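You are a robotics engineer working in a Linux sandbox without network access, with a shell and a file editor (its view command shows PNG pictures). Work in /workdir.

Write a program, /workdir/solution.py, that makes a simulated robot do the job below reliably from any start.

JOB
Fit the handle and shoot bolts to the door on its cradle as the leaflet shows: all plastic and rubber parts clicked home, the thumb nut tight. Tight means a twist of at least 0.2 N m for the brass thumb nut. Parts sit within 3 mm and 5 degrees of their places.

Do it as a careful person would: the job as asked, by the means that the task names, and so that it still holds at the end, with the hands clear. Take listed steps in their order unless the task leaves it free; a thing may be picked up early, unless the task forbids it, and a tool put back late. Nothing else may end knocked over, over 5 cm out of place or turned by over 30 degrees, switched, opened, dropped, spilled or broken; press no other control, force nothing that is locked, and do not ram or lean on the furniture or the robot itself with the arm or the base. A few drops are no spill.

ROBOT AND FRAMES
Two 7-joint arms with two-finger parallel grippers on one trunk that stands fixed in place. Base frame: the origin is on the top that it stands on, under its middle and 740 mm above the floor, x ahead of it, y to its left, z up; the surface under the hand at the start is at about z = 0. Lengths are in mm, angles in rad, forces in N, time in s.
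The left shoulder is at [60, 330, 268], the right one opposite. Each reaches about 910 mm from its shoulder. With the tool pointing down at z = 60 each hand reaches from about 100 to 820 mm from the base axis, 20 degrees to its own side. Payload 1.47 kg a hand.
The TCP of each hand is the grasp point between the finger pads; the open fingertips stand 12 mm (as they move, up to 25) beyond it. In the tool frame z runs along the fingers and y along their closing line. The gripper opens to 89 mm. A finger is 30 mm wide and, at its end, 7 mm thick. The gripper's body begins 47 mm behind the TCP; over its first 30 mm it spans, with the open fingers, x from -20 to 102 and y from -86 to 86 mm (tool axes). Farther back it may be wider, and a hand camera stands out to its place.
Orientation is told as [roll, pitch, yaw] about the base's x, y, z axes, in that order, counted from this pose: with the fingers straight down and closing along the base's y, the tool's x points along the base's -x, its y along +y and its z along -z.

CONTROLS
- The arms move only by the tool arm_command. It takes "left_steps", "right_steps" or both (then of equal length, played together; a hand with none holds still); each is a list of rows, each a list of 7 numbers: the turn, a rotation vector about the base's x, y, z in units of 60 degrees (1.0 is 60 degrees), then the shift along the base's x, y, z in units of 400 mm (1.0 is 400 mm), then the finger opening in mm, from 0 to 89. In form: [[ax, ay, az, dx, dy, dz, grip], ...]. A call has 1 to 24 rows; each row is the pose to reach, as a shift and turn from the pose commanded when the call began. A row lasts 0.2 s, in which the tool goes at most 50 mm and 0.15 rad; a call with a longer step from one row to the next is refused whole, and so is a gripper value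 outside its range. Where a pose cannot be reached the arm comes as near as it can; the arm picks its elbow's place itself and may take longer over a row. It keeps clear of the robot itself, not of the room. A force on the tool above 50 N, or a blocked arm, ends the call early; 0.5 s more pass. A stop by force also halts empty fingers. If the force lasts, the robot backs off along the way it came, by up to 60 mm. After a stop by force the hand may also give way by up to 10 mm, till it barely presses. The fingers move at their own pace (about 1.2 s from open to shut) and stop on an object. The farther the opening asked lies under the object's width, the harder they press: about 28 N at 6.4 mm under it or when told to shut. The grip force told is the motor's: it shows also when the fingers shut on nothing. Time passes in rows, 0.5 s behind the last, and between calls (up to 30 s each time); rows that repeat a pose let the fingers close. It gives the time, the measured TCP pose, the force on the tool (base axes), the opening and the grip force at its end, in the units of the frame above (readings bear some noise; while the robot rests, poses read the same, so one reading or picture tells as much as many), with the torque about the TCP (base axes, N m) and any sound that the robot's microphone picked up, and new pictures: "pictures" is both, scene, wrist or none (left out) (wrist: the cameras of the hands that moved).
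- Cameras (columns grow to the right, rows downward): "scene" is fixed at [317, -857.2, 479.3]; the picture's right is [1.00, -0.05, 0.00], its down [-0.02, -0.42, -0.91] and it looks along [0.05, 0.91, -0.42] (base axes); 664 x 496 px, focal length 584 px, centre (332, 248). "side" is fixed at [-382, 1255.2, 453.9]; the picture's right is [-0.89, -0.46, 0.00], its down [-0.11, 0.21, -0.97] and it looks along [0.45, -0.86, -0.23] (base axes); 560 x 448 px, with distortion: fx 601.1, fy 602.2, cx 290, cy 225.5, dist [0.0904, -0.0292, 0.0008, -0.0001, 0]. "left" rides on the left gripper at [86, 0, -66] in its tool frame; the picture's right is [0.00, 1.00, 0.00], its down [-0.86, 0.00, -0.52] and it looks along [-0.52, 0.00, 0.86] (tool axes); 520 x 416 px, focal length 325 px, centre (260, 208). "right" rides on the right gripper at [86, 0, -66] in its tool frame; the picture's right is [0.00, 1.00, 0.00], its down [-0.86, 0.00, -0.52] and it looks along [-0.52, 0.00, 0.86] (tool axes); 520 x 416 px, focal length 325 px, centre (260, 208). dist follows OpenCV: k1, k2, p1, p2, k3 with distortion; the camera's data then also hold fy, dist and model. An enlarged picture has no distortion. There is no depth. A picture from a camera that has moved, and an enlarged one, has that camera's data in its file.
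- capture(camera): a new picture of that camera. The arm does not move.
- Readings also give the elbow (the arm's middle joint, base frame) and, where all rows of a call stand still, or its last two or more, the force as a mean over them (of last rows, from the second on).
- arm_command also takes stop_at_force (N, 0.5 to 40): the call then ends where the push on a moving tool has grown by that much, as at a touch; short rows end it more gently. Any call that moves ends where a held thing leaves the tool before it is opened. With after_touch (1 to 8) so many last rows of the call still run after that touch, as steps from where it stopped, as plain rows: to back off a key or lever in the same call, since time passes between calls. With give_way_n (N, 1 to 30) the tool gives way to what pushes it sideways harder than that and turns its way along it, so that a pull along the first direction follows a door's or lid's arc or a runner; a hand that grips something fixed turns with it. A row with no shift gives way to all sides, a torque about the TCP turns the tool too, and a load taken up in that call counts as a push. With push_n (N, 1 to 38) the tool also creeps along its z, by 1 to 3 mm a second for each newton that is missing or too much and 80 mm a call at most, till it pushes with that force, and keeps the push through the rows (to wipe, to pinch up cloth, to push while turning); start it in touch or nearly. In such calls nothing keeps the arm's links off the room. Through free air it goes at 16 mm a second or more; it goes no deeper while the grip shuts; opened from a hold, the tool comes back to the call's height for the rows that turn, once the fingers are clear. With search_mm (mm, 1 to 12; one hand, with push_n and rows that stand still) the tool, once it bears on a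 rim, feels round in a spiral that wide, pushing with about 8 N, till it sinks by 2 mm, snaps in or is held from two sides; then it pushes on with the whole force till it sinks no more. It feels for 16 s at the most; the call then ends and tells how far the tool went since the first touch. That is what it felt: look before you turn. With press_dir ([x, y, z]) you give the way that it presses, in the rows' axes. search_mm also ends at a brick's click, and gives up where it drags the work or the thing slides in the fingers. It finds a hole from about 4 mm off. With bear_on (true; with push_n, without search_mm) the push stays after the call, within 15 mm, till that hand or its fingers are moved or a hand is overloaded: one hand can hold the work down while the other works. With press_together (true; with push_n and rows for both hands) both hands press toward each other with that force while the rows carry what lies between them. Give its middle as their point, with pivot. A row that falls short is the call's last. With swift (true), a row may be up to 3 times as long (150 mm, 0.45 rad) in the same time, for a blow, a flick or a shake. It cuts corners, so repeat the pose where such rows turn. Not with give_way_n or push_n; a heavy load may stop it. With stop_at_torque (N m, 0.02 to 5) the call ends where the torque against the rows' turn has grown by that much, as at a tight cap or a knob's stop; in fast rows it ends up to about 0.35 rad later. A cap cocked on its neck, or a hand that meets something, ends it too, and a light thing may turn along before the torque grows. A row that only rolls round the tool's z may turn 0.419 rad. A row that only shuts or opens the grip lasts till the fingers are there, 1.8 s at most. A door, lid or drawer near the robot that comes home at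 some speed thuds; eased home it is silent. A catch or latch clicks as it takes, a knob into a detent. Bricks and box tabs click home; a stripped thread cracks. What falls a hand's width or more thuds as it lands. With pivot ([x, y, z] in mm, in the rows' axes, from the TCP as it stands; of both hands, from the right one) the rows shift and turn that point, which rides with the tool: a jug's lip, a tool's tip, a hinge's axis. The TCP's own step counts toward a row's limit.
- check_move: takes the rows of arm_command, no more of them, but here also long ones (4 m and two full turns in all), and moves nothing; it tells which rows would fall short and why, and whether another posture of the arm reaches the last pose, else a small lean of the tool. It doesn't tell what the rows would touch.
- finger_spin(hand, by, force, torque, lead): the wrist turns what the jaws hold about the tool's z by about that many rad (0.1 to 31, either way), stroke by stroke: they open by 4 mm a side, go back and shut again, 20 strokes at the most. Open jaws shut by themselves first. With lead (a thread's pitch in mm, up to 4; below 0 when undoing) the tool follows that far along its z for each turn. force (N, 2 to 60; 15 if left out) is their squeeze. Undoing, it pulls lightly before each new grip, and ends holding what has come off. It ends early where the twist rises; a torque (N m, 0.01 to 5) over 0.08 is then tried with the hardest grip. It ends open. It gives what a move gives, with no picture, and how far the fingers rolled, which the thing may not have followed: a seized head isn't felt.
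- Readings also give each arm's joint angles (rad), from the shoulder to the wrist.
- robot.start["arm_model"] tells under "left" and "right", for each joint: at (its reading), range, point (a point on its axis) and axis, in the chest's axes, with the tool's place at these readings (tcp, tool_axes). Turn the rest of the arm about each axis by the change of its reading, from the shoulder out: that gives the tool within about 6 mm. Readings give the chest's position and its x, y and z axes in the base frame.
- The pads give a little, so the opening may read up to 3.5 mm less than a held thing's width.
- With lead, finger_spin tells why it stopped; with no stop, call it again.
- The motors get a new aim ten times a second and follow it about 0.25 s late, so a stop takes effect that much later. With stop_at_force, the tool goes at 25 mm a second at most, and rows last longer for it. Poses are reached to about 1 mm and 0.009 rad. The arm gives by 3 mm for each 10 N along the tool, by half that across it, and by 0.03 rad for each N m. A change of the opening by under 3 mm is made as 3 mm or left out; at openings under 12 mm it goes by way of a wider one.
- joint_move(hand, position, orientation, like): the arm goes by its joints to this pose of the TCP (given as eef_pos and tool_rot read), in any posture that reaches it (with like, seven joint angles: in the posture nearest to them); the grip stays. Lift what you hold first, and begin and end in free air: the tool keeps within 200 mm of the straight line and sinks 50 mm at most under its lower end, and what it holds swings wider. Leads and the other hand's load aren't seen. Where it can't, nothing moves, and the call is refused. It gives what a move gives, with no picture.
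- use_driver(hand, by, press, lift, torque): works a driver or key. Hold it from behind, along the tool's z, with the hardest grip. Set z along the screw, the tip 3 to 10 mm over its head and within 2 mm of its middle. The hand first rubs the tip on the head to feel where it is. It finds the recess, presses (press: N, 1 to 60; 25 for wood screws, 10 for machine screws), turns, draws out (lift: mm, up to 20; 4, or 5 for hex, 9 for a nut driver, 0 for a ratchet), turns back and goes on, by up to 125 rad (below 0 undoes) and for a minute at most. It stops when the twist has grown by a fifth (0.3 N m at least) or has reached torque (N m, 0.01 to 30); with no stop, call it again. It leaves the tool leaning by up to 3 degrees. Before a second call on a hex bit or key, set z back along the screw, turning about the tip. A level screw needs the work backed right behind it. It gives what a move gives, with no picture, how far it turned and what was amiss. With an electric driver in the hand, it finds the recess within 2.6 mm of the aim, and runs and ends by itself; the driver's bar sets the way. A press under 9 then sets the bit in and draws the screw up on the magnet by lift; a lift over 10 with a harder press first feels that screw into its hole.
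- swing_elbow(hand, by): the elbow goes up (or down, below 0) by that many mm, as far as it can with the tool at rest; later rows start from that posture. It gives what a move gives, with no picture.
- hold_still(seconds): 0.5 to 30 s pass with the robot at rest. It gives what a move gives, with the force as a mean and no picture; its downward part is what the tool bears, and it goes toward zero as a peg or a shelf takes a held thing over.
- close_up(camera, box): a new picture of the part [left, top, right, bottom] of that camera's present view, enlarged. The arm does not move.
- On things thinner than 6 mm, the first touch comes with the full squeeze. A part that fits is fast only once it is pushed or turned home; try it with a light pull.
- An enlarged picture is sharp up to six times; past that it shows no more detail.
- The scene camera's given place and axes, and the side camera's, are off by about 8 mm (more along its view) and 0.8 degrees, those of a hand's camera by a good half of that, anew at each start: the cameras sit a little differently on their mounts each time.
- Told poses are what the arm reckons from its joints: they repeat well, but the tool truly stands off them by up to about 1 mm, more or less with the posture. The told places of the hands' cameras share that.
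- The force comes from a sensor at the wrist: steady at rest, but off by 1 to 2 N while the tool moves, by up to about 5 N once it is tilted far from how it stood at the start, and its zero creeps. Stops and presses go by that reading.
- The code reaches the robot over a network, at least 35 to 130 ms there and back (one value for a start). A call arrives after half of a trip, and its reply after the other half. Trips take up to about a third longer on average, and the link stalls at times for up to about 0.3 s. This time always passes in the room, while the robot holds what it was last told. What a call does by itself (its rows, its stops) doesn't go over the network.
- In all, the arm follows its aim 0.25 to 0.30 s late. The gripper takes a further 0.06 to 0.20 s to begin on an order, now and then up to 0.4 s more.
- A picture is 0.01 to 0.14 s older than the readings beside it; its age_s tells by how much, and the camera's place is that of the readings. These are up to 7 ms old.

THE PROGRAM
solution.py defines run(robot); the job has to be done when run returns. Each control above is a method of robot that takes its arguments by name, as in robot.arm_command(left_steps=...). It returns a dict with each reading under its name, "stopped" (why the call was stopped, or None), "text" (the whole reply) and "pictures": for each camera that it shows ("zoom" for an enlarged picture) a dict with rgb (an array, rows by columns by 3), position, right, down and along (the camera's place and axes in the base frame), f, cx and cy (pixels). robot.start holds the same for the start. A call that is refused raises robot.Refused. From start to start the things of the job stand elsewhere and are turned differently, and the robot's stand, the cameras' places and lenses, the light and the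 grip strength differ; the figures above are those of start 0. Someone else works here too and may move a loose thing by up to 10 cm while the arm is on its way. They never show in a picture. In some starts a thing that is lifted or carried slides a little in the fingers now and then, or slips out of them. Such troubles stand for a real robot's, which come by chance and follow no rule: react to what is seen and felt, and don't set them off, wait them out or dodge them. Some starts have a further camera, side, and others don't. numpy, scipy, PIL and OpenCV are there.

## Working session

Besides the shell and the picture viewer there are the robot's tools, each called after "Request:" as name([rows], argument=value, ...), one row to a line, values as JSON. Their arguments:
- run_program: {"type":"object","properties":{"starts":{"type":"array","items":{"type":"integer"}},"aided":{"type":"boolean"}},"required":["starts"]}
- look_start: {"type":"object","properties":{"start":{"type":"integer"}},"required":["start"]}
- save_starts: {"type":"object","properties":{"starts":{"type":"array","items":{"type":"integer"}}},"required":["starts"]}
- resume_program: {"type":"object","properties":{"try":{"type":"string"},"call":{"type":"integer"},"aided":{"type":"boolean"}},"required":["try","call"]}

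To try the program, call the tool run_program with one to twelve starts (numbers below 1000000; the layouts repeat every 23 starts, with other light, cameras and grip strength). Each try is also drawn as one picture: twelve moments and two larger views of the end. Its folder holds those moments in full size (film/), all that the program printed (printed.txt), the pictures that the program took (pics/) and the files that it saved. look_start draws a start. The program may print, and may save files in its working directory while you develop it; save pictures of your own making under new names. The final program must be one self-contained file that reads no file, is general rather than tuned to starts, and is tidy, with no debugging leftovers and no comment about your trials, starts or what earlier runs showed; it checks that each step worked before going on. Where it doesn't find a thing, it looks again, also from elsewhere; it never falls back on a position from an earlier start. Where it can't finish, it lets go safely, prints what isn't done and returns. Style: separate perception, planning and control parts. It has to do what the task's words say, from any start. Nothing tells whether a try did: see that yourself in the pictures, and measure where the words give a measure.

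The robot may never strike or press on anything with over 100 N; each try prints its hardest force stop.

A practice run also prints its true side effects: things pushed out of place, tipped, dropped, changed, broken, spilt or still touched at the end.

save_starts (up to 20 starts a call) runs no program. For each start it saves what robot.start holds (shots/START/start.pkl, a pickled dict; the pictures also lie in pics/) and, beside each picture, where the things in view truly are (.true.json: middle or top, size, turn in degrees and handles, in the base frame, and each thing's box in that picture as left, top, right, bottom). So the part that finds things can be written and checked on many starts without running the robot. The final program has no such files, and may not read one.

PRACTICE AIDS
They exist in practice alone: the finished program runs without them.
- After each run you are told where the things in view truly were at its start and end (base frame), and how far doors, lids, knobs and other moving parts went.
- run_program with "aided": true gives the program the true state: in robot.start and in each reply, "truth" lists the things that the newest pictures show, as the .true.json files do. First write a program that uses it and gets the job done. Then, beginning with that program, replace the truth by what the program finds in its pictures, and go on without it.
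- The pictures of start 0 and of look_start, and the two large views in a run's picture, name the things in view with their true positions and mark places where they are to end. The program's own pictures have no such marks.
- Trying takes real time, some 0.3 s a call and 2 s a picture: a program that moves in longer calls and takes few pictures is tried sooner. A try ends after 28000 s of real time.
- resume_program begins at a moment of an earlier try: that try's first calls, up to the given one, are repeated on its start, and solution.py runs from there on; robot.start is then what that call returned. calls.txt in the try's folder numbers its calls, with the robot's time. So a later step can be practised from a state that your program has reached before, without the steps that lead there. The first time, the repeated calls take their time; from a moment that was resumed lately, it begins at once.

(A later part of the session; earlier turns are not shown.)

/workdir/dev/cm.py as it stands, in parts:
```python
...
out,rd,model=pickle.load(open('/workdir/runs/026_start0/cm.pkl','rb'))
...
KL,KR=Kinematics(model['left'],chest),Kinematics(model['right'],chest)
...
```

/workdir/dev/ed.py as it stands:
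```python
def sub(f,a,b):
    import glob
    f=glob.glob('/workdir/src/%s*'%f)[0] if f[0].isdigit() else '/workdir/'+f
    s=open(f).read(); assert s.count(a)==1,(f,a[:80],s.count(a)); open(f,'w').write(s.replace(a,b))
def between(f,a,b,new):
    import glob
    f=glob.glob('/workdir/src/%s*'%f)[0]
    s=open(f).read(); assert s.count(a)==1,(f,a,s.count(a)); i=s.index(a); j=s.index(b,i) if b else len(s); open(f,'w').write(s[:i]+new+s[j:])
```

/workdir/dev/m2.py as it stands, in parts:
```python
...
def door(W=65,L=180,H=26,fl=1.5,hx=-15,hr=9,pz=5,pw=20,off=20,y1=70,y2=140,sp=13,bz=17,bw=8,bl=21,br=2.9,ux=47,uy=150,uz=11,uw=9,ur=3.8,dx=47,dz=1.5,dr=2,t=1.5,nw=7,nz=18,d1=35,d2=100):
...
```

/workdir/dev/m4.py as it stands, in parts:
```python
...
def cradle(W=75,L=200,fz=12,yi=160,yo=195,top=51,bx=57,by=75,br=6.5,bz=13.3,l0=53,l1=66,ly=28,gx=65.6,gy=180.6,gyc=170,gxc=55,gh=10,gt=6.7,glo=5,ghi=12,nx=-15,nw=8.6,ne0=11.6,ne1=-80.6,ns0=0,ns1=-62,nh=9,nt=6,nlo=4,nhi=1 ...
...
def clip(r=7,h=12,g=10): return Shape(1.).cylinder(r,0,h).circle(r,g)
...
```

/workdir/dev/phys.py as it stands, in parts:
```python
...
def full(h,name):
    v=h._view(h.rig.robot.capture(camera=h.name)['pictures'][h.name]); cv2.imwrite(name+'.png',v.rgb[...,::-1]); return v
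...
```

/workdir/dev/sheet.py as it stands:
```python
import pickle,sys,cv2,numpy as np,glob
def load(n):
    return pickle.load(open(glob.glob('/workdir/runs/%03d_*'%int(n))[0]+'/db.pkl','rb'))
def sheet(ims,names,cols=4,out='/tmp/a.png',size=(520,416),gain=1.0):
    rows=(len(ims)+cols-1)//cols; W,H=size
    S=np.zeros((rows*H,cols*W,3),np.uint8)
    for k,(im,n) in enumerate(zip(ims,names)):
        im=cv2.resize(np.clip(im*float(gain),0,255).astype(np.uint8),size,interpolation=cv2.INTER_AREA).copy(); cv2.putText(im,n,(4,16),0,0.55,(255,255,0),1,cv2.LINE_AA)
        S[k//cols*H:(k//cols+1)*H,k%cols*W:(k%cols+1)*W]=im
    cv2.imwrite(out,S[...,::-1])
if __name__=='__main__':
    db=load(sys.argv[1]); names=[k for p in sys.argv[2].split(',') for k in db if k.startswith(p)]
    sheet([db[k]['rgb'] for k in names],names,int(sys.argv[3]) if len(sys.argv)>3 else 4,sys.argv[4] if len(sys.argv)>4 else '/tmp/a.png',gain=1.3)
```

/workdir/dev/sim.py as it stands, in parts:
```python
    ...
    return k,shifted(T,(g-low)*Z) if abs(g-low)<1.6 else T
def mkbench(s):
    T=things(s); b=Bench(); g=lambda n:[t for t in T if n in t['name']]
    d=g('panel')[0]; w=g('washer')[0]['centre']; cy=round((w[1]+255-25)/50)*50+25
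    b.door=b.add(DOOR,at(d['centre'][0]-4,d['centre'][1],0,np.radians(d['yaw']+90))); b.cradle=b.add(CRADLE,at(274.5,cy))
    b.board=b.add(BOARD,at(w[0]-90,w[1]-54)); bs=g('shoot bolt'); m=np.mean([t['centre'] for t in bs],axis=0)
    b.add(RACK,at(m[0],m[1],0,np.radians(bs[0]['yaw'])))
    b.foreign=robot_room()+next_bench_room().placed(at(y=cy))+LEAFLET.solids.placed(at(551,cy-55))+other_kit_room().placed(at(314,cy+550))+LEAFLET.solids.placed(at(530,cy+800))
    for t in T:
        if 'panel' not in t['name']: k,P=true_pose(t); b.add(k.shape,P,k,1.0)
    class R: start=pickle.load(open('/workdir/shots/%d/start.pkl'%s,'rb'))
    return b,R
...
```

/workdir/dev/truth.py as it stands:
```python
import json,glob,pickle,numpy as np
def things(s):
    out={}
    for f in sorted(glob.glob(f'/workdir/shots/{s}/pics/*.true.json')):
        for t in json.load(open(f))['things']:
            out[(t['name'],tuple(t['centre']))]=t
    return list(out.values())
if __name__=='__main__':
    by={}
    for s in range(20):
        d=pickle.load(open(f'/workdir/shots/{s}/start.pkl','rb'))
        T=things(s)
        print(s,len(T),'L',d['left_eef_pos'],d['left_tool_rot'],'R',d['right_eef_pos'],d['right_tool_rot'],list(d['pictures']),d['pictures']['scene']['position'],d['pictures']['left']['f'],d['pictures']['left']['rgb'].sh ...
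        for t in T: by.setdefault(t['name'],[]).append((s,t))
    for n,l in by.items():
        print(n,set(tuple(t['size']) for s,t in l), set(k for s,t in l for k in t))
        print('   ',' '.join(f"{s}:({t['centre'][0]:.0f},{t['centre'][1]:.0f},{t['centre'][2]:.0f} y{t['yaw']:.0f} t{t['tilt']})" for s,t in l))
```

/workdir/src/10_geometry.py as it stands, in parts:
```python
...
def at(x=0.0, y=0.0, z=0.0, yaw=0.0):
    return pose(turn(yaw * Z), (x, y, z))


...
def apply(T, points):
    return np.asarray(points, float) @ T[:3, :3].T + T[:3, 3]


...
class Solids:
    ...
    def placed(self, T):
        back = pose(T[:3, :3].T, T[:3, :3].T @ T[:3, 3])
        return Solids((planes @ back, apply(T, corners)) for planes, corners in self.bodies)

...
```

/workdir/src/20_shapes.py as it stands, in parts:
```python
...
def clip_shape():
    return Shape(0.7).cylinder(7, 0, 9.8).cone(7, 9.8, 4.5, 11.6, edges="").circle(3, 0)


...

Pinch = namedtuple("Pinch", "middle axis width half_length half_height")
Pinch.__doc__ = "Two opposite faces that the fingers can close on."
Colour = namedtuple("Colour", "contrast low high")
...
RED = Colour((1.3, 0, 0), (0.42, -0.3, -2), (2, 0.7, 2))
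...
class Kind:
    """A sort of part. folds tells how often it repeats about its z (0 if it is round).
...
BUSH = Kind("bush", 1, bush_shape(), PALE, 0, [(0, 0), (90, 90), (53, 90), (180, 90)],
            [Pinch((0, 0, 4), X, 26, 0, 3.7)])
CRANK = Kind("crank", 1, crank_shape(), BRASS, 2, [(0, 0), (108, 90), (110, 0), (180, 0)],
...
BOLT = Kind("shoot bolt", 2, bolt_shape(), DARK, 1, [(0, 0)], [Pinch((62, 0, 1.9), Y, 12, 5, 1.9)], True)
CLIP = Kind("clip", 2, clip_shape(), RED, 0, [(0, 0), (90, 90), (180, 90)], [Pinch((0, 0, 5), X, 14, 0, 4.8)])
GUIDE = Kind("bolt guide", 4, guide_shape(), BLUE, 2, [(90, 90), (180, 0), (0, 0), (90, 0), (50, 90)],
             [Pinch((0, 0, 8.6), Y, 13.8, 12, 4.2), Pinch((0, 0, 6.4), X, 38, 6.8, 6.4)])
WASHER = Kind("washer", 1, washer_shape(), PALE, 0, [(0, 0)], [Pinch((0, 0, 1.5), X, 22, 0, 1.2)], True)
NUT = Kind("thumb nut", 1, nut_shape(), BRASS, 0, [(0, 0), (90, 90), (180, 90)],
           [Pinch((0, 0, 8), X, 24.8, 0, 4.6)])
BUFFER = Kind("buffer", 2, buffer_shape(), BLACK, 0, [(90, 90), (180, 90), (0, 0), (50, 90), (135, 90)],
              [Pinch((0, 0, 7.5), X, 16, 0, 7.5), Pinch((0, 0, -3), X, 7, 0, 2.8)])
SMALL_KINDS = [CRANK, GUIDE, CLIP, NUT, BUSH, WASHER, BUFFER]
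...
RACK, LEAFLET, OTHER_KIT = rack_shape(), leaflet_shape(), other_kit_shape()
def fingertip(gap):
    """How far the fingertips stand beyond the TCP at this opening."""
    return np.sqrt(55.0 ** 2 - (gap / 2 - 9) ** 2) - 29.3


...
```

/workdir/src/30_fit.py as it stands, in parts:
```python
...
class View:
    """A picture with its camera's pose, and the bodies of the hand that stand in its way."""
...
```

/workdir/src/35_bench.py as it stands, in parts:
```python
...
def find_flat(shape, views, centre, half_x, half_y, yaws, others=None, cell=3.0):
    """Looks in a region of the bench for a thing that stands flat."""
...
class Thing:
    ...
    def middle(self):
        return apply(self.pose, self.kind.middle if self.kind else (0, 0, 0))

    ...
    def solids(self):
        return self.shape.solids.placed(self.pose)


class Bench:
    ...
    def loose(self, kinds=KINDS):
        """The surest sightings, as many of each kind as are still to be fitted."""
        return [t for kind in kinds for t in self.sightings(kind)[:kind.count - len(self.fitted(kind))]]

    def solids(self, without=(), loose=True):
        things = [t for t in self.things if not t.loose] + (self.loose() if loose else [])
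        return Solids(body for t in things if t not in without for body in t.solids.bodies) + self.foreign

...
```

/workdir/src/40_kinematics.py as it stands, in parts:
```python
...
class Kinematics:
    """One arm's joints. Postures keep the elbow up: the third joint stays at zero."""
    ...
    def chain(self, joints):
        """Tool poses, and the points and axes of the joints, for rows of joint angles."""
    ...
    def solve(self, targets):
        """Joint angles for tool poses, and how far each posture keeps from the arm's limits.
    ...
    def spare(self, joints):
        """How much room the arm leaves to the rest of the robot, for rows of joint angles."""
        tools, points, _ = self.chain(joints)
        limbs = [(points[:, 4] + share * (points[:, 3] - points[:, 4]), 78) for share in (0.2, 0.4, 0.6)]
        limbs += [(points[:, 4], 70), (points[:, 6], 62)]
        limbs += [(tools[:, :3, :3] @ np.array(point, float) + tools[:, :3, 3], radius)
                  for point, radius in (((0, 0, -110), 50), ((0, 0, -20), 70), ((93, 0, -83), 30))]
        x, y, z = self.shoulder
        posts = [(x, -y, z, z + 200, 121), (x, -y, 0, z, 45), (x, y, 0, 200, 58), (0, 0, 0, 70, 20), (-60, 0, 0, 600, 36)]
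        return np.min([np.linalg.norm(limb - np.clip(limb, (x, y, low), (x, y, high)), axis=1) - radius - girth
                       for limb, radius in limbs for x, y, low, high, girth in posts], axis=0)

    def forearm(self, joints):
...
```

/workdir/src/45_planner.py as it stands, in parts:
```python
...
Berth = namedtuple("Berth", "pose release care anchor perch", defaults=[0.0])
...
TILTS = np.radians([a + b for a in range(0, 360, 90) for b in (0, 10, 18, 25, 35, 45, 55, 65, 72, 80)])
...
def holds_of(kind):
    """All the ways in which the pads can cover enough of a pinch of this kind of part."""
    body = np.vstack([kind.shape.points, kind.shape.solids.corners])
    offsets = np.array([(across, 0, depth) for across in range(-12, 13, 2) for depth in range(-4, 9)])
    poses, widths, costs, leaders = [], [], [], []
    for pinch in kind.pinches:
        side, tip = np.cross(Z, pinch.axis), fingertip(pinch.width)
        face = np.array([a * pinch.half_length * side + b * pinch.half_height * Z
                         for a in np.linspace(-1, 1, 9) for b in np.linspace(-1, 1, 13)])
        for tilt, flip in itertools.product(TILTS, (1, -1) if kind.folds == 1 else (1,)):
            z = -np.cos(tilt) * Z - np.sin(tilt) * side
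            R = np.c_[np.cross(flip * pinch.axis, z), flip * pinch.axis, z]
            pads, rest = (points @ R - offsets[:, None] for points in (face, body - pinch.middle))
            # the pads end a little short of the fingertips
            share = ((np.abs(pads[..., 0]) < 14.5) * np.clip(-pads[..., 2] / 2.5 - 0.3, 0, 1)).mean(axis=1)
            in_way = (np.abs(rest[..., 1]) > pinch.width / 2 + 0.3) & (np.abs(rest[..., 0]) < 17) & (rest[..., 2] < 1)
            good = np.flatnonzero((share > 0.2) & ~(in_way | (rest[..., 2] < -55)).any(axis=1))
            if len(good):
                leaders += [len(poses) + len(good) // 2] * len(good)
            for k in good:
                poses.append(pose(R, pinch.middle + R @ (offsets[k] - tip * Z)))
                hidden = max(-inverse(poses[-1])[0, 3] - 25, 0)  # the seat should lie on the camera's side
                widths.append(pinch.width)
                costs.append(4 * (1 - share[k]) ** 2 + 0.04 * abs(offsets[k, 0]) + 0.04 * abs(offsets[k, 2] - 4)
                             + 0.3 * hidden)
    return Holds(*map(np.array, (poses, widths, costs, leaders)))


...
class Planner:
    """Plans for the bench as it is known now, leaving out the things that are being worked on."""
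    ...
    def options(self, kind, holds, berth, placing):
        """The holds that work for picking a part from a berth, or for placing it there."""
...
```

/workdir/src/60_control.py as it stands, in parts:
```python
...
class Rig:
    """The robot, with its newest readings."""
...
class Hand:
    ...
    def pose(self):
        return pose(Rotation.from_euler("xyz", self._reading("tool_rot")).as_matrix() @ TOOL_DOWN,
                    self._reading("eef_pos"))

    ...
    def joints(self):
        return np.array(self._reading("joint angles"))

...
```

View /tmp/a.png

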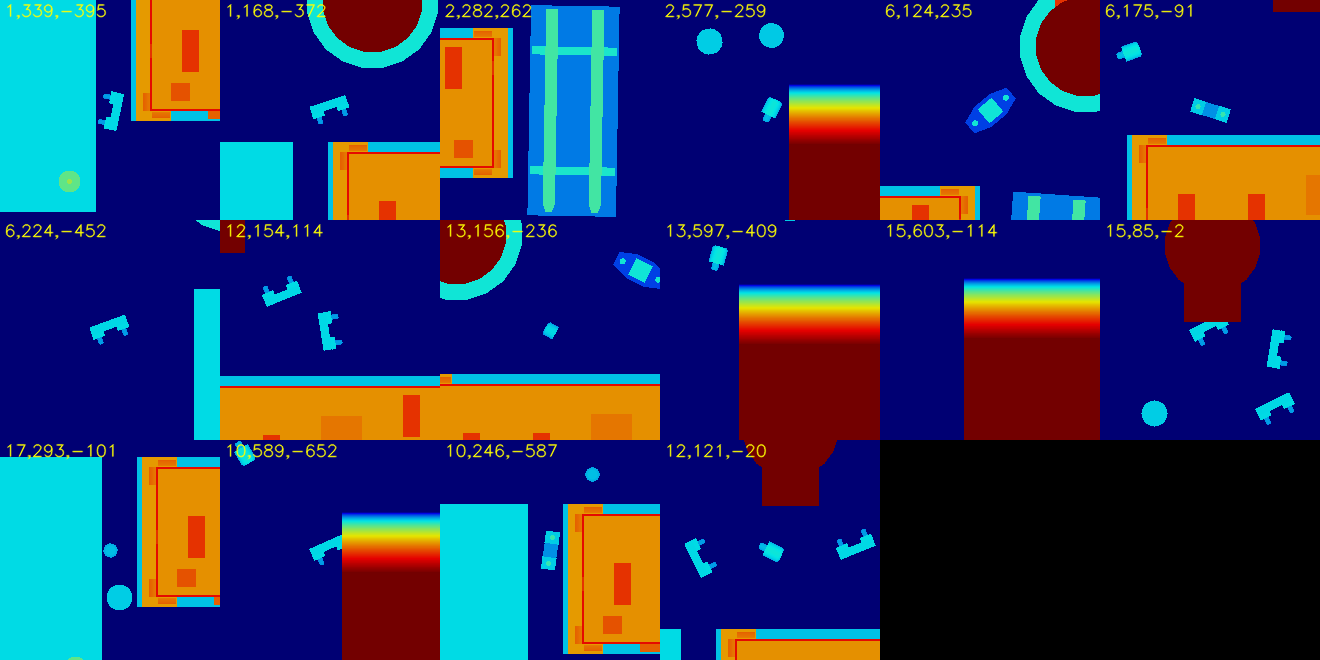

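```bash
cd /workdir/dev && cat cm.py | head -60; cat > /tmp/w2.py <<'E'
import sys; sys.path.insert(0,'/workdir/dev')
from sim import *
orig=Kinematics.spare
for a in '1,168,-372 6,124,235 12,154,114 13,156,-236 12,121,-20 15,85,-2 2,282,262'.split():
    s,x,y=map(int,a.split(',')); b,R=mkbench(s); rig=Rig(R)
    p=min(b.loose(),key=lambda p:np.linalg.norm(p.middle[:2]-(x,y))); k=p.kind
    b.door.pose=b.cradle.pose@at(z=52)
    P=Planner(b,rig.hands,[p]); H=holds_of(k)
    Kinematics.spare=lambda self,j: np.full(len(np.atleast_2d(j)),100.)
    o=P.options(k,H,Berth(p.pose,0,0,None),False)
    print(a,len(o.keys),end=' ')
    if len(o.keys):
        side=o.keys//len(H.poses)
        for sd in (0,1):
            r=np.flatnonzero(side==sd)
            if len(r):
                kin=rig.hands[sd].kinematics
                sp=np.minimum(orig(kin,o.joints[r]),orig(kin,kin.solve(at(z=55)@o.tools[r])[0])); i=r[sp.argmax()]
                print('side',sd,len(r),'best spare %.0f'%sp.max(),'cost %.1f'%o.costs[i],o.tools[i][:3,2].round(2),end='; ')
    print()
E
timeout 500 python -u /tmp/w2.py
```

```text
import sys; sys.path.insert(0,'/workdir/dev')
from lib import *
import pickle,re,collections
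out,rd,model=pickle.load(open('/workdir/runs/026_start0/cm.pkl','rb'))
chest=pose(np.array(rd['chest axes']).T,rd['chest position'])
KL,KR=Kinematics(model['left'],chest),Kinematics(model['right'],chest)
B=[]
for c,d,z,yaw,pitch,path,r in out:
    m=re.search(r'\(row (\d+): ([^;]*); short by ([\d.]+) mm and ([\d.]+)',r['text'])
    if not m: B.append((c,d,z,yaw,pitch,'ok',path[-1],path)); continue
    row=int(m.group(1))
    if row==1: continue
    u=unit((path[0]-path[1])[:3,3])
    B.append((c,d,z,yaw,pitch,m.group(2),shifted(path[row-1],u*float(m.group(3))),path[:row-1]))
if __name__=='__main__':
    print(collections.Counter((b[0],b[5]) for b in B))
    print(KR.chain(rd['right_joint angles'])[1][0].round())
    for b in B:
        if 'other arm' in b[5] and b[1] in (0,70):
            T=b[6]; q,room=KL.solve(T); P=KL.chain(q)[1][0]; c=np.array([60,-330.])
            ds=[np.linalg.norm(apply(T,p)[:2]-c) for p in [(0,0,0),(100,0,-80),(0,0,-120),(0,0,-240)]]
            print(b[1:3],'%.1f %.2f'%b[3:5],np.round(ds).astype(int),'pass %.0f'%KL.passing(q,KR.shoulder)[0],'wz %.0f'%P[4,2],'room %.1f'%room[0])
1,168,-372 112 side 0 111 best spare -42 cost 2.6 [-0.29 -0.1  -0.95]; side 1 1 best spare -10 cost 4.0 [-0.4  -0.13 -0.91]; 
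6,124,235 111 side 1 111 best spare -25 cost 2.0 [-0.11  0.13 -0.98]; 
12,154,114 0 
13,156,-236 11 side 0 11 best spare -29 cost 6.8 [ 0.13 -0.28 -0.95]; 
12,121,-20 0 
15,85,-2 0 
2,282,262 0 
```

```bash
cd /workdir/dev && cat > /tmp/w3.py <<'E'
import sys; sys.path.insert(0,'/workdir/dev')
from cm import *
print(collections.Counter((str(b[0]),b[5]) for b in B))
print(KL.limits.round(2))
import itertools
for key in sorted(set((str(b[0]),b[5]) for b in B)):
    rows=[b for b in B if (str(b[0]),b[5])==key]
    sp=[]
    for b in rows:
        q,room=KL.solve(b[6]); sp.append((KL.spare(q)[0],room[0]))
    sp=np.array(sp); print(key,len(rows),np.percentile(sp[:,0],[0,10,50,90,100]).round(),np.percentile(sp[:,1],[0,10,50,90,100]).round(2))
E
python /tmp/w3.py; ls /workdir/runs/026_start0; grep -n "check_move" -B25 -A12 /workdir/solution.py | head -90
```

```text
Counter({('(60, -330)', 'the arm would meet the other arm'): 99, ('(0, 0)', 'ok'): 34, ('(0, 0)', "the arm would meet the robot's body"): 28, ('(60, 330)', "the arm would meet the robot's body"): 27, ('(60, -330)', "the arm would meet the robot's body"): 19, ('(60, 330)', 'joint 4 at its end (1 is at the shoulder)'): 13, ('(0, 0)', 'the arm would meet the other arm'): 8, ('(60, -330)', 'joint 1 at its end (1 is at the shoulder)'): 6, ('(60, -330)', 'joint 1, 7 at its end (1 is at the shoulder)'): 2, ('(60, 330)', 'joint 7 at its end (1 is at the shoulder)'): 2, ('(0, 0)', 'joint 1, 7 at its end (1 is at the shoulder)'): 1, ('(0, 0)', 'joint 1 at its end (1 is at the shoulder)'): 1, ('(60, 330)', 'joint 4, 6 at its end (1 is at the shoulder)'): 1, ('(60, 330)', 'joint 5, 7 at its end (1 is at the shoulder)'): 1})
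[[-3.05  3.05]
 [-2.02  2.06]
 [-3.05  3.05]
 [-0.05  3.16]
 [-3.05  3.05]
 [-1.66  3.11]
 [-3.05  3.05]]
('(0, 0)', 'joint 1 at its end (1 is at the shoulder)') 1 [23. 23. 23. 23. 23.] [-0.06 -0.06 -0.06 -0.06 -0.06]
('(0, 0)', 'joint 1, 7 at its end (1 is at the shoulder)') 1 [11. 11. 11. 11. 11.] [0.1 0.1 0.1 0.1 0.1]
('(0, 0)', 'ok') 34 [-23.  -4.  22.  38.  43.] [-0.07  0.04  0.54  1.1   1.19]
('(0, 0)', 'the arm would meet the other arm') 8 [-4. -4.  7.  7.  7.] [0.18 0.19 0.69 0.74 0.82]
('(0, 0)', "the arm would meet the robot's body") 28 [-6. -1.  6. 18. 34.] [-0.56 -0.29  0.21  0.79  0.9 ]
('(60, -330)', 'joint 1 at its end (1 is at the shoulder)') 6 [ 1. 21. 69. 74. 77.] [-1.   -0.52  0.11  0.27  0.39]
('(60, -330)', 'joint 1, 7 at its end (1 is at the shoulder)') 2 [16. 22. 49. 75. 82.] [0.06 0.07 0.09 0.12 0.13]
('(60, -330)', 'the arm would meet the other arm') 99 [-59. -20.   2.  28.  40.] [-0.03  0.19  0.57  1.01  1.29]
('(60, -330)', "the arm would meet the robot's body") 19 [-55. -17.  -2.   6.  10.] [-0.17 -0.07  0.3   0.82  0.99]
('(60, 330)', 'joint 4 at its end (1 is at the shoulder)') 13 [-24. -13.  17.  21.  22.] [-0.21 -0.21 -0.04 -0.01  0.01]
('(60, 330)', 'joint 4, 6 at its end (1 is at the shoulder)') 1 [-71. -71. -71. -71. -71.] [-0.66 -0.66 -0.66 -0.66 -0.66]
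('(60, 330)', 'joint 5, 7 at its end (1 is at the shoulder)') 1 [-61. -61. -61. -61. -61.] [-0.66 -0.66 -0.66 -0.66 -0.66]
('(60, 330)', 'joint 7 at its end (1 is at the shoulder)') 2 [16. 16. 16. 16. 16.] [-0.08 -0.08 -0.08 -0.08 -0.08]
('(60, 330)', "the arm would meet the robot's body") 27 [-72. -29.   7.  17.  22.] [-1.   -0.35 -0.08  0.02  0.09]
calls.txt
cm.pkl
film
film.png
log.pkl
out.txt
pics
printed.txt
solution.py
2373-                    self.recover(hand)
2374-                self.park(hand)
2375-            except Trouble as trouble:
2376-                print(trouble)
2377-        return [name for name, _ in steps]
2378-
2379-
2380-def run(robot):
2381-    undone = Fitter(robot).work()
2382-    print("NOT DONE: " + "; ".join(undone) if undone else "All steps are done.")
2383-
2384-
2385-VERBOSE=True
2386-def run(robot):
2387-    import pickle
2388-    w=Fitter(robot)
2389-    for h in w.hands: w.park(h)
2390-    L=w.hands[0]; L.jaws(30)
2391-    w.go(L,tool_down((400,0,330),0))
2392-    out=[]; t=0
2393-    cases=[((60,-330),(0,35,70),(30,110,230)),((0,0),(-50,0,50),(30,150)),((60,330),(0,-45,60),(30,))]
2394-    for c,dirs,zs in cases:
2395-        for d,z,yaw,pitch in itertools.product(dirs,zs,np.arange(-4,4)*PI/4,(0,0.45,-0.45)):
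2396-            u=turn(np.radians(d)*Z)@X
2397-            path=[tool_down(np.r_[c,z]+u*r,yaw,pitch) for r in 360-12*np.arange(24)]
2398:            try: r=robot.check_move(left_steps=L.rows(path))
2399-            except robot.Refused as e: r={'text':str(e)}
2400-            out.append((c,d,z,yaw,pitch,path,{k:v for k,v in r.items() if k!='pictures'}))
2401-    pickle.dump((out,{k:v for k,v in w.rig.readings.items() if k!='pictures'},robot.start['arm_model']),open('cm.pkl','wb'))
2402-    for o in out[:3]: print(o[-1])
2403-
2404-
2405-import pickle as _pk, time as _tm, traceback as _tb
2406-def _j(v): return ','.join(map(str,v))
2407-class _Rec:
2408-    def __init__(s,r):
2409-        s.r=r; s.Refused=r.Refused; s.start=dict(r.start); s.n=0; s.f=open('log.pkl','wb'); s.t0=_tm.time(); s.now=s.start.get('time',0)
2410-        s.put(('start',None,s.start))
2411-    def put(s,e):
2412-        n,kw,r=e
2413-        if isinstance(r,dict):
2414-            r=dict(r); r['pictures']={k:dict(p,rgb=cv2.imencode('.png',p['rgb'],[cv2.IMWRITE_PNG_COMPRESSION,1])[1]) for k,p in (r.get('pictures') or {}).items()}
2415-        _pk.dump((n,kw,r),s.f); s.f.flush()
2416-    def __getattr__(s,name):
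2417-        def call(**kw):
2418-            s.n+=1
2419-            try: r=getattr(s.r,name)(**kw)
2420-            except s.r.Refused as ex:
2421-                s.put((name,kw,str(ex))); print('#%d'%s.n,name,'REFUSED',ex); raise
2422-            s.put((name,kw,dict(r))); s.now=r.get('time',s.now)
2423:            if VERBOSE and name not in('close_up','capture','check_move'):
2424-                hs=[h for h in('left','right') if kw.get('hand')==h or h+'_steps' in kw]
2425-                extra={k:v for k,v in r.items() if not k.startswith(('left_','right_','chest')) and 'allow a turn' not in k and not k.startswith('stopped') and k not in('text','pictures','time','stopped','truth')}
2426-                print('#%d t%.1f'%(s.n,r['time']),name[:5],{k:v for k,v in kw.items() if not k.endswith('_steps') and k not in('like','position','orientation','hand')} or '',*['%s %s %s F%s g%.1f/%.0f'%(h[0],_j(r[h+'_eef_pos']),_j(r[h+'_tool_rot']),_j(r[h+'_force']),r[h+'_finger_gap'],r[h+'_gripper_force']) for h in hs],(r['stopped'] or '').replace('stopped in row','STOP').replace('the force on the tool changed by as much as was asked','F').split('; the commanded')[0][:150],extra or '')
2427-            return r
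2428-        return call
2429-VERBOSE=globals().get('VERBOSE',True)
2430-_run=run
2431-def run(robot):
2432-    global REC
2433-    np.set_printoptions(precision=2,suppress=True,linewidth=200)
2434-    REC=r=_Rec(robot)
2435-    import contextlib
```

```bash
cd /workdir/dev && cat > /tmp/w3.py <<'E'
import sys; sys.path.insert(0,'/workdir/dev')
from cm import *
for b in B:
    if b[0]==(60,330):
        T=b[6]; q,room=KL.solve(T); P=KL.chain(q)[1][0]; c=np.array([60,330.])
        ds=[np.linalg.norm(apply(T,p)[:2]-c) for p in [(0,0,0),(100,0,-80),(0,0,-120),(0,0,-240)]]
        print(b[1:3],'%.1f %.2f'%b[3:5],np.round(ds).astype(int),'J4 %.2f'%q[0,3],'room %.2f'%room[0],'spare %.0f'%KL.spare(q)[0],b[5][:30])
print(out[5][-1]['text'][:900])
E
python /tmp/w3.py
```

```text
(0, 30) -3.1 0.45 [230 285 178 126] J4 3.39 room -0.66 spare -71 joint 4, 6 at its end (1 is at
(0, 30) -0.8 0.00 [198 146 198 198] J4 3.20 room -0.08 spare 16 joint 7 at its end (1 is at th
(0, 30) -0.8 0.45 [117  87 158 205] J4 3.14 room 0.04 spare -5 the arm would meet the robot's
(0, 30) 0.0 0.00 [189  89 189 189] J4 3.23 room -0.15 spare 8 the arm would meet the robot's
(0, 30) 0.0 0.45 [150  95 202 254] J4 2.97 room -0.09 spare 14 the arm would meet the robot's
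(0, 30) 0.0 -0.45 [228 103 176 124] J4 3.40 room -0.66 spare -72 the arm would meet the robot's
(0, 30) 0.8 0.00 [198 146 198 198] J4 3.20 room -0.08 spare 16 the arm would meet the robot's
(0, 30) 0.8 0.45 [113  84 154 201] J4 3.15 room 0.01 spare -9 the arm would meet the robot's
(0, 30) 0.8 -0.45 [228 165 195 171] J4 3.17 room -0.02 spare 21 joint 4 at its end (1 is at th
(0, 30) 1.6 0.00 [198 222 198 198] J4 3.20 room -0.08 spare 16 the arm would meet the robot's
(0, 30) 1.6 0.45 [150 160 159 183] J4 3.22 room -0.11 spare 13 the arm would meet the robot's
(0, 30) 1.6 -0.45 [153 197 162 185] J4 3.21 room -0.10 spare 15 the arm would meet the robot's
(0, 30) 2.4 0.00 [198 278 198 198] J4 3.20 room -0.08 spare 16 the arm would meet the robot's
(0, 30) 2.4 0.45 [225 267 192 168] J4 3.18 room -0.04 spare 17 joint 4 at its end (1 is at th
(0, 30) 2.4 -0.45 [111 218 152 199] J4 3.16 room 0.00 spare -11 the arm would meet the robot's
(-45, 30) -3.1 0.45 [228 270 195 171] J4 3.17 room -0.02 spare 21 joint 4 at its end (1 is at th
(-45, 30) -1.6 0.00 [198 146 198 198] J4 3.20 room -0.08 spare 16 joint 7 at its end (1 is at th
(-45, 30) -1.6 0.45 [116  86 157 204] J4 3.14 room 0.03 spare -6 the arm would meet the robot's
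(-45, 30) -0.8 0.00 [188  88 188 188] J4 3.24 room -0.15 spare 7 the arm would meet the robot's
(-45, 30) -0.8 0.45 [129  74 181 233] J4 3.04 room -0.09 spare -7 the arm would meet the robot's
(-45, 30) -0.8 -0.45 [231 106 179 127] J4 3.39 room -0.66 spare -70 the arm would meet the robot's
(-45, 30) 0.0 0.00 [196 144 196 196] J4 3.21 room -0.10 spare 14 the arm would meet the robot's
(-45, 30) 0.0 0.45 [111  82 152 199] J4 3.16 room 0.00 spare -11 the arm would meet the robot's
(-45, 30) 0.0 -0.45 [228 165 195 171] J4 3.17 room -0.02 spare 21 joint 4 at its end (1 is at th
(-45, 30) 0.8 0.00 [192 216 192 192] J4 3.22 room -0.12 spare 11 the arm would meet the robot's
(-45, 30) 0.8 0.45 [147 157 156 180] J4 3.23 room -0.13 spare 11 the arm would meet the robot's
(-45, 30) 0.8 -0.45 [163 205 171 194] J4 3.18 room -0.03 spare 22 joint 4 at its end (1 is at th
(-45, 30) 1.6 0.00 [207 287 207 207] J4 3.17 room -0.02 spare 22 the arm would meet the robot's
(-45, 30) 1.6 0.45 [225 267 192 168] J4 3.18 room -0.04 spare 17 joint 4 at its end (1 is at th
(-45, 30) 1.6 -0.45 [105 212 147 193] J4 3.18 room -0.04 spare -17 joint 4 at its end (1 is at th
(-45, 30) 2.4 0.00 [207 307 207 207] J4 3.17 room -0.02 spare 22 the arm would meet the robot's
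(-45, 30) 2.4 0.45 [240 295 188 136] J4 3.36 room -0.66 spare -61 joint 5, 7 at its end (1 is at
(-45, 30) 2.4 -0.45 [ 96 221 148 200] J4 3.15 room 0.01 spare -24 joint 4 at its end (1 is at th
(60, 30) -3.1 0.45 [203 236 183 176] J4 3.21 room -0.10 spare 11 joint 4 at its end (1 is at th
(60, 30) 0.0 0.45 [120 104 153 194] J4 3.18 room -0.03 spare -4 the arm would meet the robot's
(60, 30) 0.8 0.00 [180  87 180 180] J4 3.26 room -0.21 spare 1 joint 4 at its end (1 is at th
(60, 30) 0.8 0.45 [132  80 183 234] J4 3.04 room 0.00 spare -1 the arm would meet the robot's
(60, 30) 0.8 -0.45 [221 105 171 123] J4 3.44 room -1.00 spare -56 the arm would meet the robot's
(60, 30) 1.6 0.00 [180 106 180 180] J4 3.26 room -0.21 spare 1 joint 4 at its end (1 is at th
(60, 30) 1.6 0.45 [128  85 175 225] J4 3.07 room 0.09 spare 2 the arm would meet the robot's
(60, 30) 1.6 -0.45 [225 133 182 144] J4 3.16 room -0.01 spare 21 joint 4 at its end (1 is at th
(60, 30) 2.4 0.00 [180 182 180 180] J4 3.26 room -0.21 spare 1 joint 4 at its end (1 is at th
(60, 30) 2.4 0.45 [120 118 143 178] J4 3.23 room -0.15 spare -6 the arm would meet the robot's
(60, 30) 2.4 -0.45 [186 195 180 188] J4 3.19 room -0.05 spare 19 the arm would meet the robot's
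left hand would fall short: row 1, 2, 3, 4, 5, 6, 7, 8, 9, 10, 11, 12, 13, 14, 15, 16, 17, 18, 19, 20, 21, 22, 23, 24 (row 1: joint 7 at its end (1 is at the shoulder); short by 164.0 mm and 0.873 rad; no clear posture reaches the last pose from here)
```

```bash
cd /workdir/dev && cat > /tmp/e.py <<'E'
from ed import *
sub('40','''        posts = [(x, -y, z, z + 200, 121), (x, -y, 0, z, 45), (x, y, 0, 200, 58), (0, 0, 0, 70, 20), (-60, 0, 0, 600, 36)]
        return np.min([np.linalg.norm(limb - np.clip(limb, (x, y, low), (x, y, high)), axis=1) - radius - girth
                       for limb, radius in limbs for x, y, low, high, girth in posts], axis=0)
''','''        posts = [(x, -y, z, z + 200, 121), (x, -y, 0, z, 45), (0, 0, 0, 70, 20), (-60, 0, 0, 600, 36)]
        pairs = [*itertools.product(limbs, posts), (limbs[-1], (x, y, 0, 200, 60))]
        return np.min([np.linalg.norm(limb - np.clip(limb, (x, y, low), (x, y, high)), axis=1) - radius - girth
                       for (limb, radius), (x, y, low, high, girth) in pairs], axis=0)
''')
sub('20','''Pinch = namedtuple("Pinch", "middle axis width half_length half_height")
Pinch.__doc__ = "Two opposite faces that the fingers can close on."''','''Pinch = namedtuple("Pinch", "middle axis width half_length half_height up", defaults=[Z])
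Pinch.__doc__ = "Two opposite faces that the fingers can close on."''')
sub('20','[Pinch((0, 0, 4), X, 26, 0, 3.7)])','[Pinch((0, 0, 4), X, 26, 0, 3.7), Pinch((0, 0, 1.35), Z, 12.7, 6, 6, X)])')
sub('20','''CLIP = Kind("clip", 2, clip_shape(), RED, 0, [(0, 0), (90, 90), (180, 90)], [Pinch((0, 0, 5), X, 14, 0, 4.8)])''',
'''CLIP = Kind("clip", 2, clip_shape(), RED, 0, [(0, 0), (90, 90), (180, 90)],
            [Pinch((0, 0, 5), X, 14, 0, 4.8), Pinch((0, 0, 5.8), Z, 11.6, 4, 4, X)])''')
sub('20','Pinch((0, 0, 6.4), X, 38, 6.8, 6.4)])','''Pinch((0, 0, 6.4), X, 38, 6.8, 6.4),
              Pinch((13, 0, 2.9), Z, 19.8, 3, 2, Y)])''')
sub('20','[Pinch((0, 0, 8), X, 24.8, 0, 4.6)])','[Pinch((0, 0, 8), X, 24.8, 0, 4.6), Pinch((0, 0, 6.3), Z, 12.6, 5, 5, X)])')
sub('20','Pinch((0, 0, -3), X, 7, 0, 2.8)])','Pinch((0, 0, -3), X, 7, 0, 2.8), Pinch((0, 0, 5), Z, 24, 3, 3, X)])')
sub('45','''        side, tip = np.cross(Z, pinch.axis), fingertip(pinch.width)
        face = np.array([a * pinch.half_length * side + b * pinch.half_height * Z''','''        side, tip, endwise = np.cross(pinch.up, pinch.axis), fingertip(pinch.width), pinch.axis is Z
        face = np.array([a * pinch.half_length * side + b * pinch.half_height * pinch.up''')
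sub('45','''        for tilt, flip in itertools.product(TILTS, (1, -1) if kind.folds == 1 else (1,)):
            z = -np.cos(tilt) * Z - np.sin(tilt) * side''','''        tilts = [0.0] if endwise and not kind.folds else TILTS
        for tilt, flip in itertools.product(tilts, (1, -1) if kind.folds == 1 or endwise else (1,)):
            z = -np.cos(tilt) * pinch.up - np.sin(tilt) * side''')
sub('45','''            good = np.flatnonzero((share > 0.2) &''','''            good = np.flatnonzero((share > (0.7 if endwise else 0.2)) &''')
E
PYTHONPATH=. python /tmp/e.py; cat lib.py | head -60; cat truth.py
cat > /tmp/lf.py <<'E'
import sys; sys.path.insert(0,'/workdir/dev')
from sim import *
res={}
for s in range(20):
    b,R=mkbench(s); cy=b.cradle.pose[1,3]
    views=[View(p,k) for k,p in R.start['pictures'].items() if k!='side']
    out=[]
    for v in views:
        f=find_flat(LEAFLET,[v],(551,cy-50,0),40,200,np.arange(-1,2)*0.04,cell=4.0)
        out.append('%s %.2f n%d %s'%(v.camera,f.score,f.seen,(f.pose[:2,3]-(0,cy)).round()))
    print(s,cy,out)
E
timeout 550 python -u /tmp/lf.py
```

```text
import glob,pickle,sys,json
for _f in sorted(glob.glob('/workdir/src/*.py')): exec(compile(open(_f).read(),_f,'exec'))
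sys.path.insert(0,'/workdir/dev')
from sheet import load,sheet
np.set_printoptions(precision=2,suppress=True,linewidth=170)
def draw(view,items,scale=1,others=None):
    im=cv2.resize(np.clip(view.rgb,0,255).astype(np.uint8),None,fx=scale,fy=scale,interpolation=cv2.INTER_CUBIC).copy()
    for shape,T in items:
        P,t=edges_in_sight(shape,T,view,others)
        for u in view.project(P): cv2.circle(im,tuple(int(v) for v in ((u+.5)*scale-.5)*16),10,(0,255,0),-1,cv2.LINE_AA,4)
    return im
def tri(obs):
    A=np.zeros((3,3));b=np.zeros(3)
    for v,u in obs:
        d=v.rays(np.array(u,float))[0];M=np.eye(3)-np.outer(d,d);A+=M;b+=M@v.eye
    return np.linalg.solve(A,b)
def measure(build,dims,free,T,groups,slack,reaches=(2,1,.6,.4,.3),corr=None,others=None,perview=0,verbose=True):
    """fit dims+pose (+ per-hand camera corrections)"""
    dims=dict(dims); T0=T; hands=list(corr) if corr else []
    nv=len(groups); n=6+len(free)+6*len(hands)+(3*nv if perview else 0); off=np.zeros((nv,3))
    for reach in np.repeat(reaches,3):
        S=build(**dims); S2=[build(**{**dims,k:dims[k]+1e-4}) for k in free]
        J=[];r=[];w=[];fl=[]
        for iv,v in enumerate(groups):
            if corr and v.hand in corr: v.pose=v.told@corr[v.hand]
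            Tv=shifted(T,off[iv])
            eye=apply(inverse(Tv),v.eye); P,t=S.edges(eye)
            Pw=apply(Tv,P); tw=t@T[:3,:3].T
            ok=~S.solids.hide(P,eye,-.12)&v.covers(Pw)&~v.blockers.hide(Pw,v.eye,1)&(np.abs((tw*unit(Pw-v.eye)).sum(1))<.96)
            if others is not None: ok&=~others.hide(Pw,v.eye,-.2)
            if not ok.any(): continue
            a,o,c=find_edges(v,Pw[ok],tw[ok],reach)
            j=np.zeros((ok.sum(),n)); j[:,:6]=np.c_[np.cross(Pw[ok]-T[:3,3],a),a]
            for k,s2 in enumerate(S2):
                P2=s2.edges(eye)[0]
                if len(P2)==len(P): j[:,6+k]=(((P2-P)[ok]@T[:3,:3].T)*a).sum(1)/1e-4
            if corr and v.hand in corr:
                k=6+len(free)+6*hands.index(v.hand); R=v.pose[:3,:3]
                j[:,k:k+6]=-np.c_[np.cross(Pw[ok]-v.eye,a)@R,a@R]
            if perview: k=n-3*nv+3*iv; j[:,k:k+3]=a
            J.append(j);r.append(o);w.append(c);fl.append(np.full(len(o),max(.08,.5*v.pixel_size(T[:3,3]))))
        J=np.vstack(J);r=np.concatenate(r);c=np.concatenate(w);fl=np.concatenate(fl)
        pr=np.r_[1/np.square(slack),np.full(len(free),.3),np.tile([1e2]*3+[.01]*3,len(hands)),np.full(3*nv if perview else 0,1/(perview or 1)**2)]
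        dr=np.zeros(n); dr[:6]=difference(T,T0)
        if perview: dr[n-3*nv:]=off.ravel()
        st=np.zeros(n)
        for sh in (1,.6,.4,.3):
            sc=np.maximum(sh*reach,fl); W=c/(1+((r-J@st)/sc)**2)**2/(2*sc)**2
            st=np.linalg.solve(J.T@(W[:,None]*J)+np.diag(pr),J.T@(W*r)-pr*dr)
        T=moved(T,st[:6])
        for k,f in enumerate(free): dims[f]+=st[6+k]
        for i,h in enumerate(hands):
            k=6+len(free)+6*i; corr[h]=corr[h]@pose(turn(st[k:k+3]),st[k+3:k+6])
        if perview: off+=st[n-3*nv:].reshape(-1,3)
    res=r-J@st
    if verbose:
        print('pose',T[:3,3],np.degrees(turn_vector(T[:3,:3])),'score %.2f'%np.mean(c*np.exp(-(res/.35)**2)),'medres %.3f'%np.median(np.abs(res[c>.5])))
        print({k:round(float(dims[k]),2) for k in free})
        for h in hands: print(h,np.degrees(turn_vector(corr[h][:3,:3])),corr[h][:3,3])
        if perview: print('off',off.round(2).tolist())
import json,glob,pickle,numpy as np
def things(s):
    out={}
    for f in sorted(glob.glob(f'/workdir/shots/{s}/pics/*.true.json')):
        for t in json.load(open(f))['things']:
            out[(t['name'],tuple(t['centre']))]=t
    return list(out.values())
if __name__=='__main__':
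    by={}
    for s in range(20):
        d=pickle.load(open(f'/workdir/shots/{s}/start.pkl','rb'))
        T=things(s)
        print(s,len(T),'L',d['left_eef_pos'],d['left_tool_rot'],'R',d['right_eef_pos'],d['right_tool_rot'],list(d['pictures']),d['pictures']['scene']['position'],d['pictures']['left']['f'],d['pictures']['left']['rgb'].shape, d['chest position'])
        for t in T: by.setdefault(t['name'],[]).append((s,t))
    for n,l in by.items():
        print(n,set(tuple(t['size']) for s,t in l), set(k for s,t in l for k in t))
        print('   ',' '.join(f"{s}:({t['centre'][0]:.0f},{t['centre'][1]:.0f},{t['centre'][2]:.0f} y{t['yaw']:.0f} t{t['tilt']})" for s,t in l))
0 125.0 ['scene 0.56 n240 [571. -39.]', 'right 0.97 n104 [560. -62.]', 'left 0.98 n100 [553. -63.]']
1 -175.0 ['scene 0.66 n240 [541. -32.]', 'right 0.61 n44 [576. -25.]', 'left 0.78 n148 [535. -49.]']
2 25.0 ['scene 0.65 n240 [568.  18.]', 'right 0.95 n86 [562.  11.]', 'left 0.74 n148 [557.  13.]']
3 75.0 ['scene 0.77 n240 [541.  11.]', 'right 0.95 n110 [541.  -4.]', 'left 0.96 n81 [548.   3.]']
4 -375.0 ['scene 0.80 n227 [539.  17.]', 'right 0.49 n78 [563.  18.]', 'left 0.93 n84 [546.   4.]']
5 -375.0 ['scene 0.74 n240 [543.   0.]', 'right 0.49 n60 [531.  11.]', 'left 0.94 n91 [545.  -5.]']
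6 25.0 ['scene 0.67 n240 [565.  -8.]', 'right 0.98 n82 [547.   0.]', 'left 0.94 n103 [548.   5.]']
7 125.0 ['scene 0.49 n240 [541.   2.]', 'right 0.98 n87 [549.   7.]', 'left 0.78 n152 [546.  13.]']
8 -375.0 ['scene 0.65 n240 [544.  37.]', 'right 0.59 n85 [552.   4.]', 'left 0.95 n92 [552.   3.]']
9 -75.0 ['scene 0.99 n121 [555.  14.]', 'right 0.86 n60 [550.  21.]', 'left 0.69 n154 [544.  20.]']
10 -375.0 ['scene 0.66 n236 [547.  -3.]', 'right 0.53 n69 [553.   8.]', 'left 0.92 n81 [549.  -1.]']
11 -75.0 ['scene 0.66 n240 [538. -10.]', 'right 0.66 n57 [553.  10.]', 'left 0.99 n97 [554.   5.]']
12 125.0 ['scene 0.70 n240 [523. -12.]', 'right 0.90 n103 [547.   0.]', 'left 0.92 n121 [546.   0.]']
13 -175.0 ['scene 0.92 n190 [539.  57.]', 'right 0.32 n34 [528. -43.]', 'left 0.68 n147 [543.  70.]']
14 25.0 ['scene 0.55 n186 [559. -12.]', 'right 0.95 n95 [557.  -6.]', 'left 0.84 n145 [543.  -2.]']
15 125.0 ['scene 0.64 n235 [521.  16.]', 'right 0.95 n86 [537.  30.]', 'left 0.93 n96 [552.  32.]']
16 -375.0 ['scene 0.72 n240 [544.  -6.]', 'right 0.55 n75 [545.   1.]', 'left 0.66 n67 [541.  -3.]']
17 125.0 ['scene 0.52 n164 [543.  49.]', 'right 0.95 n104 [555.  38.]', 'left 0.84 n124 [562.  40.]']
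18 -375.0 ['scene 0.64 n240 [540.  18.]', 'right 0.52 n78 [557.  29.]', 'left 0.95 n79 [548.  29.]']
19 125.0 ['scene 0.72 n165 [561.   8.]', 'right 0.95 n74 [548.  18.]', 'left 0.80 n141 [544.  15.]']
```

```bash
cd /workdir/dev && cat > /tmp/e.py <<'E'
from ed import *
sub('dev/sim.py','LEAFLET.solids.placed(at(551,cy-55))','LEAFLET.solids.placed(at(549,cy+LEAF[s]))')
sub('dev/sim.py','def mkbench(s):','LEAF=[-62,-45,13,3,5,0,3,10,4,20,0,5,0,65,-3,30,0,39,29,16]\ndef mkbench(s):')
E
PYTHONPATH=. python /tmp/e.py; export OMP_NUM_THREADS=1 OPENBLAS_NUM_THREADS=1; (time timeout 570 python -u sim.py 25 1 2 6 10 12 > /tmp/s1.txt) 2>&1 | grep real & timeout 570 python -u sim.py 25 13 15 17 3 5 8 > /tmp/s2.txt; wait; cat /tmp/s1.txt /tmp/s2.txt
```

```text
real	3m6.815s
START 1
  NO PLAN bolt guide [ 339. -395.    7.] 90.0 shove None 0.2s
START 2
  NO PLAN shoot bolt [282. 262.  19.] 0.0 shove ('left', array([400., 262.,  44.]), 0, array([-20.,   0.,   0.])) 1.1s
  NO PLAN shoot bolt [262. 262.  19.] 0.0 shove None 0.1s
START 6
  NO PLAN crank [124. 235.   8.] 0.0 shove ('left', array([ 78., 243.,  30.]), 40, array([ 17., -10.,   0.])) 0.9s
  NO PLAN crank [141. 225.   8.] 0.0 shove None 0.2s
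   shoot bolt [315, 317, 19] c4.9 r0° w12/28 r7.9>r0° w12/21 r1.9 goal tip[62.0, 0.0, -2.1] NOWAY
  NO PLAN bolt guide [175. -91.  10.] 180.0 shove ('right', array([176., -54.,  30.]), 20, array([-10., -39.,   0.])) 0.4s
  NO PLAN bolt guide [ 165. -130.   10.] 180.0 shove ('left', array([ 174., -165.,   27.]), 0, array([-18.,  68.,   0.])) 0.4s
  NO PLAN bolt guide [147. -62.  10.] 180.0 shove None 0.2s
  NO PLAN bolt guide [ 224. -452.    7.] 90.0 shove None 0.2s
START 10
   crank [86, -60, 8] c11.5 l18° w18/34 r6.3>l18° w18/27 r7.3  tip[4.1, -0.0, 10.3] | [532, -4, 8] c2.0 r10° w18/34 r5.8>r10° w18/27 r7.1 goal tip[0.3, 0.0, 8.0]
  NO PLAN bolt guide [ 246. -587.   10.] 180.0 shove ('right', array([ 282., -596.,   38.]), 20, array([-100.,    0.,    0.])) 0.3s
START 12
  NO PLAN buffer [121. -20.   8.] 90.0 shove ('left', array([114., -49.,  30.]), 20, array([5., 9., 0.])) 0.6s
START 13
   clip [156, -236, 7] c18.2 r45° w12/28 r1.3>r0° w12/21 r3.9  tip[-4.0, -10.0, 5.8] | [436, -76, 7] c9.2 r55° w14/30 r3.9>r35° w14/23 r2.7 goal tip[0.0, 8.7, -3.5]
START 15
  NO PLAN bolt guide [85. -2.  7.] 90.0 shove None 0.2s
START 17
  NO PLAN clip [ 293. -101.    6.] 0.0 shove None 0.3s
START 3
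START 5
START 8
```

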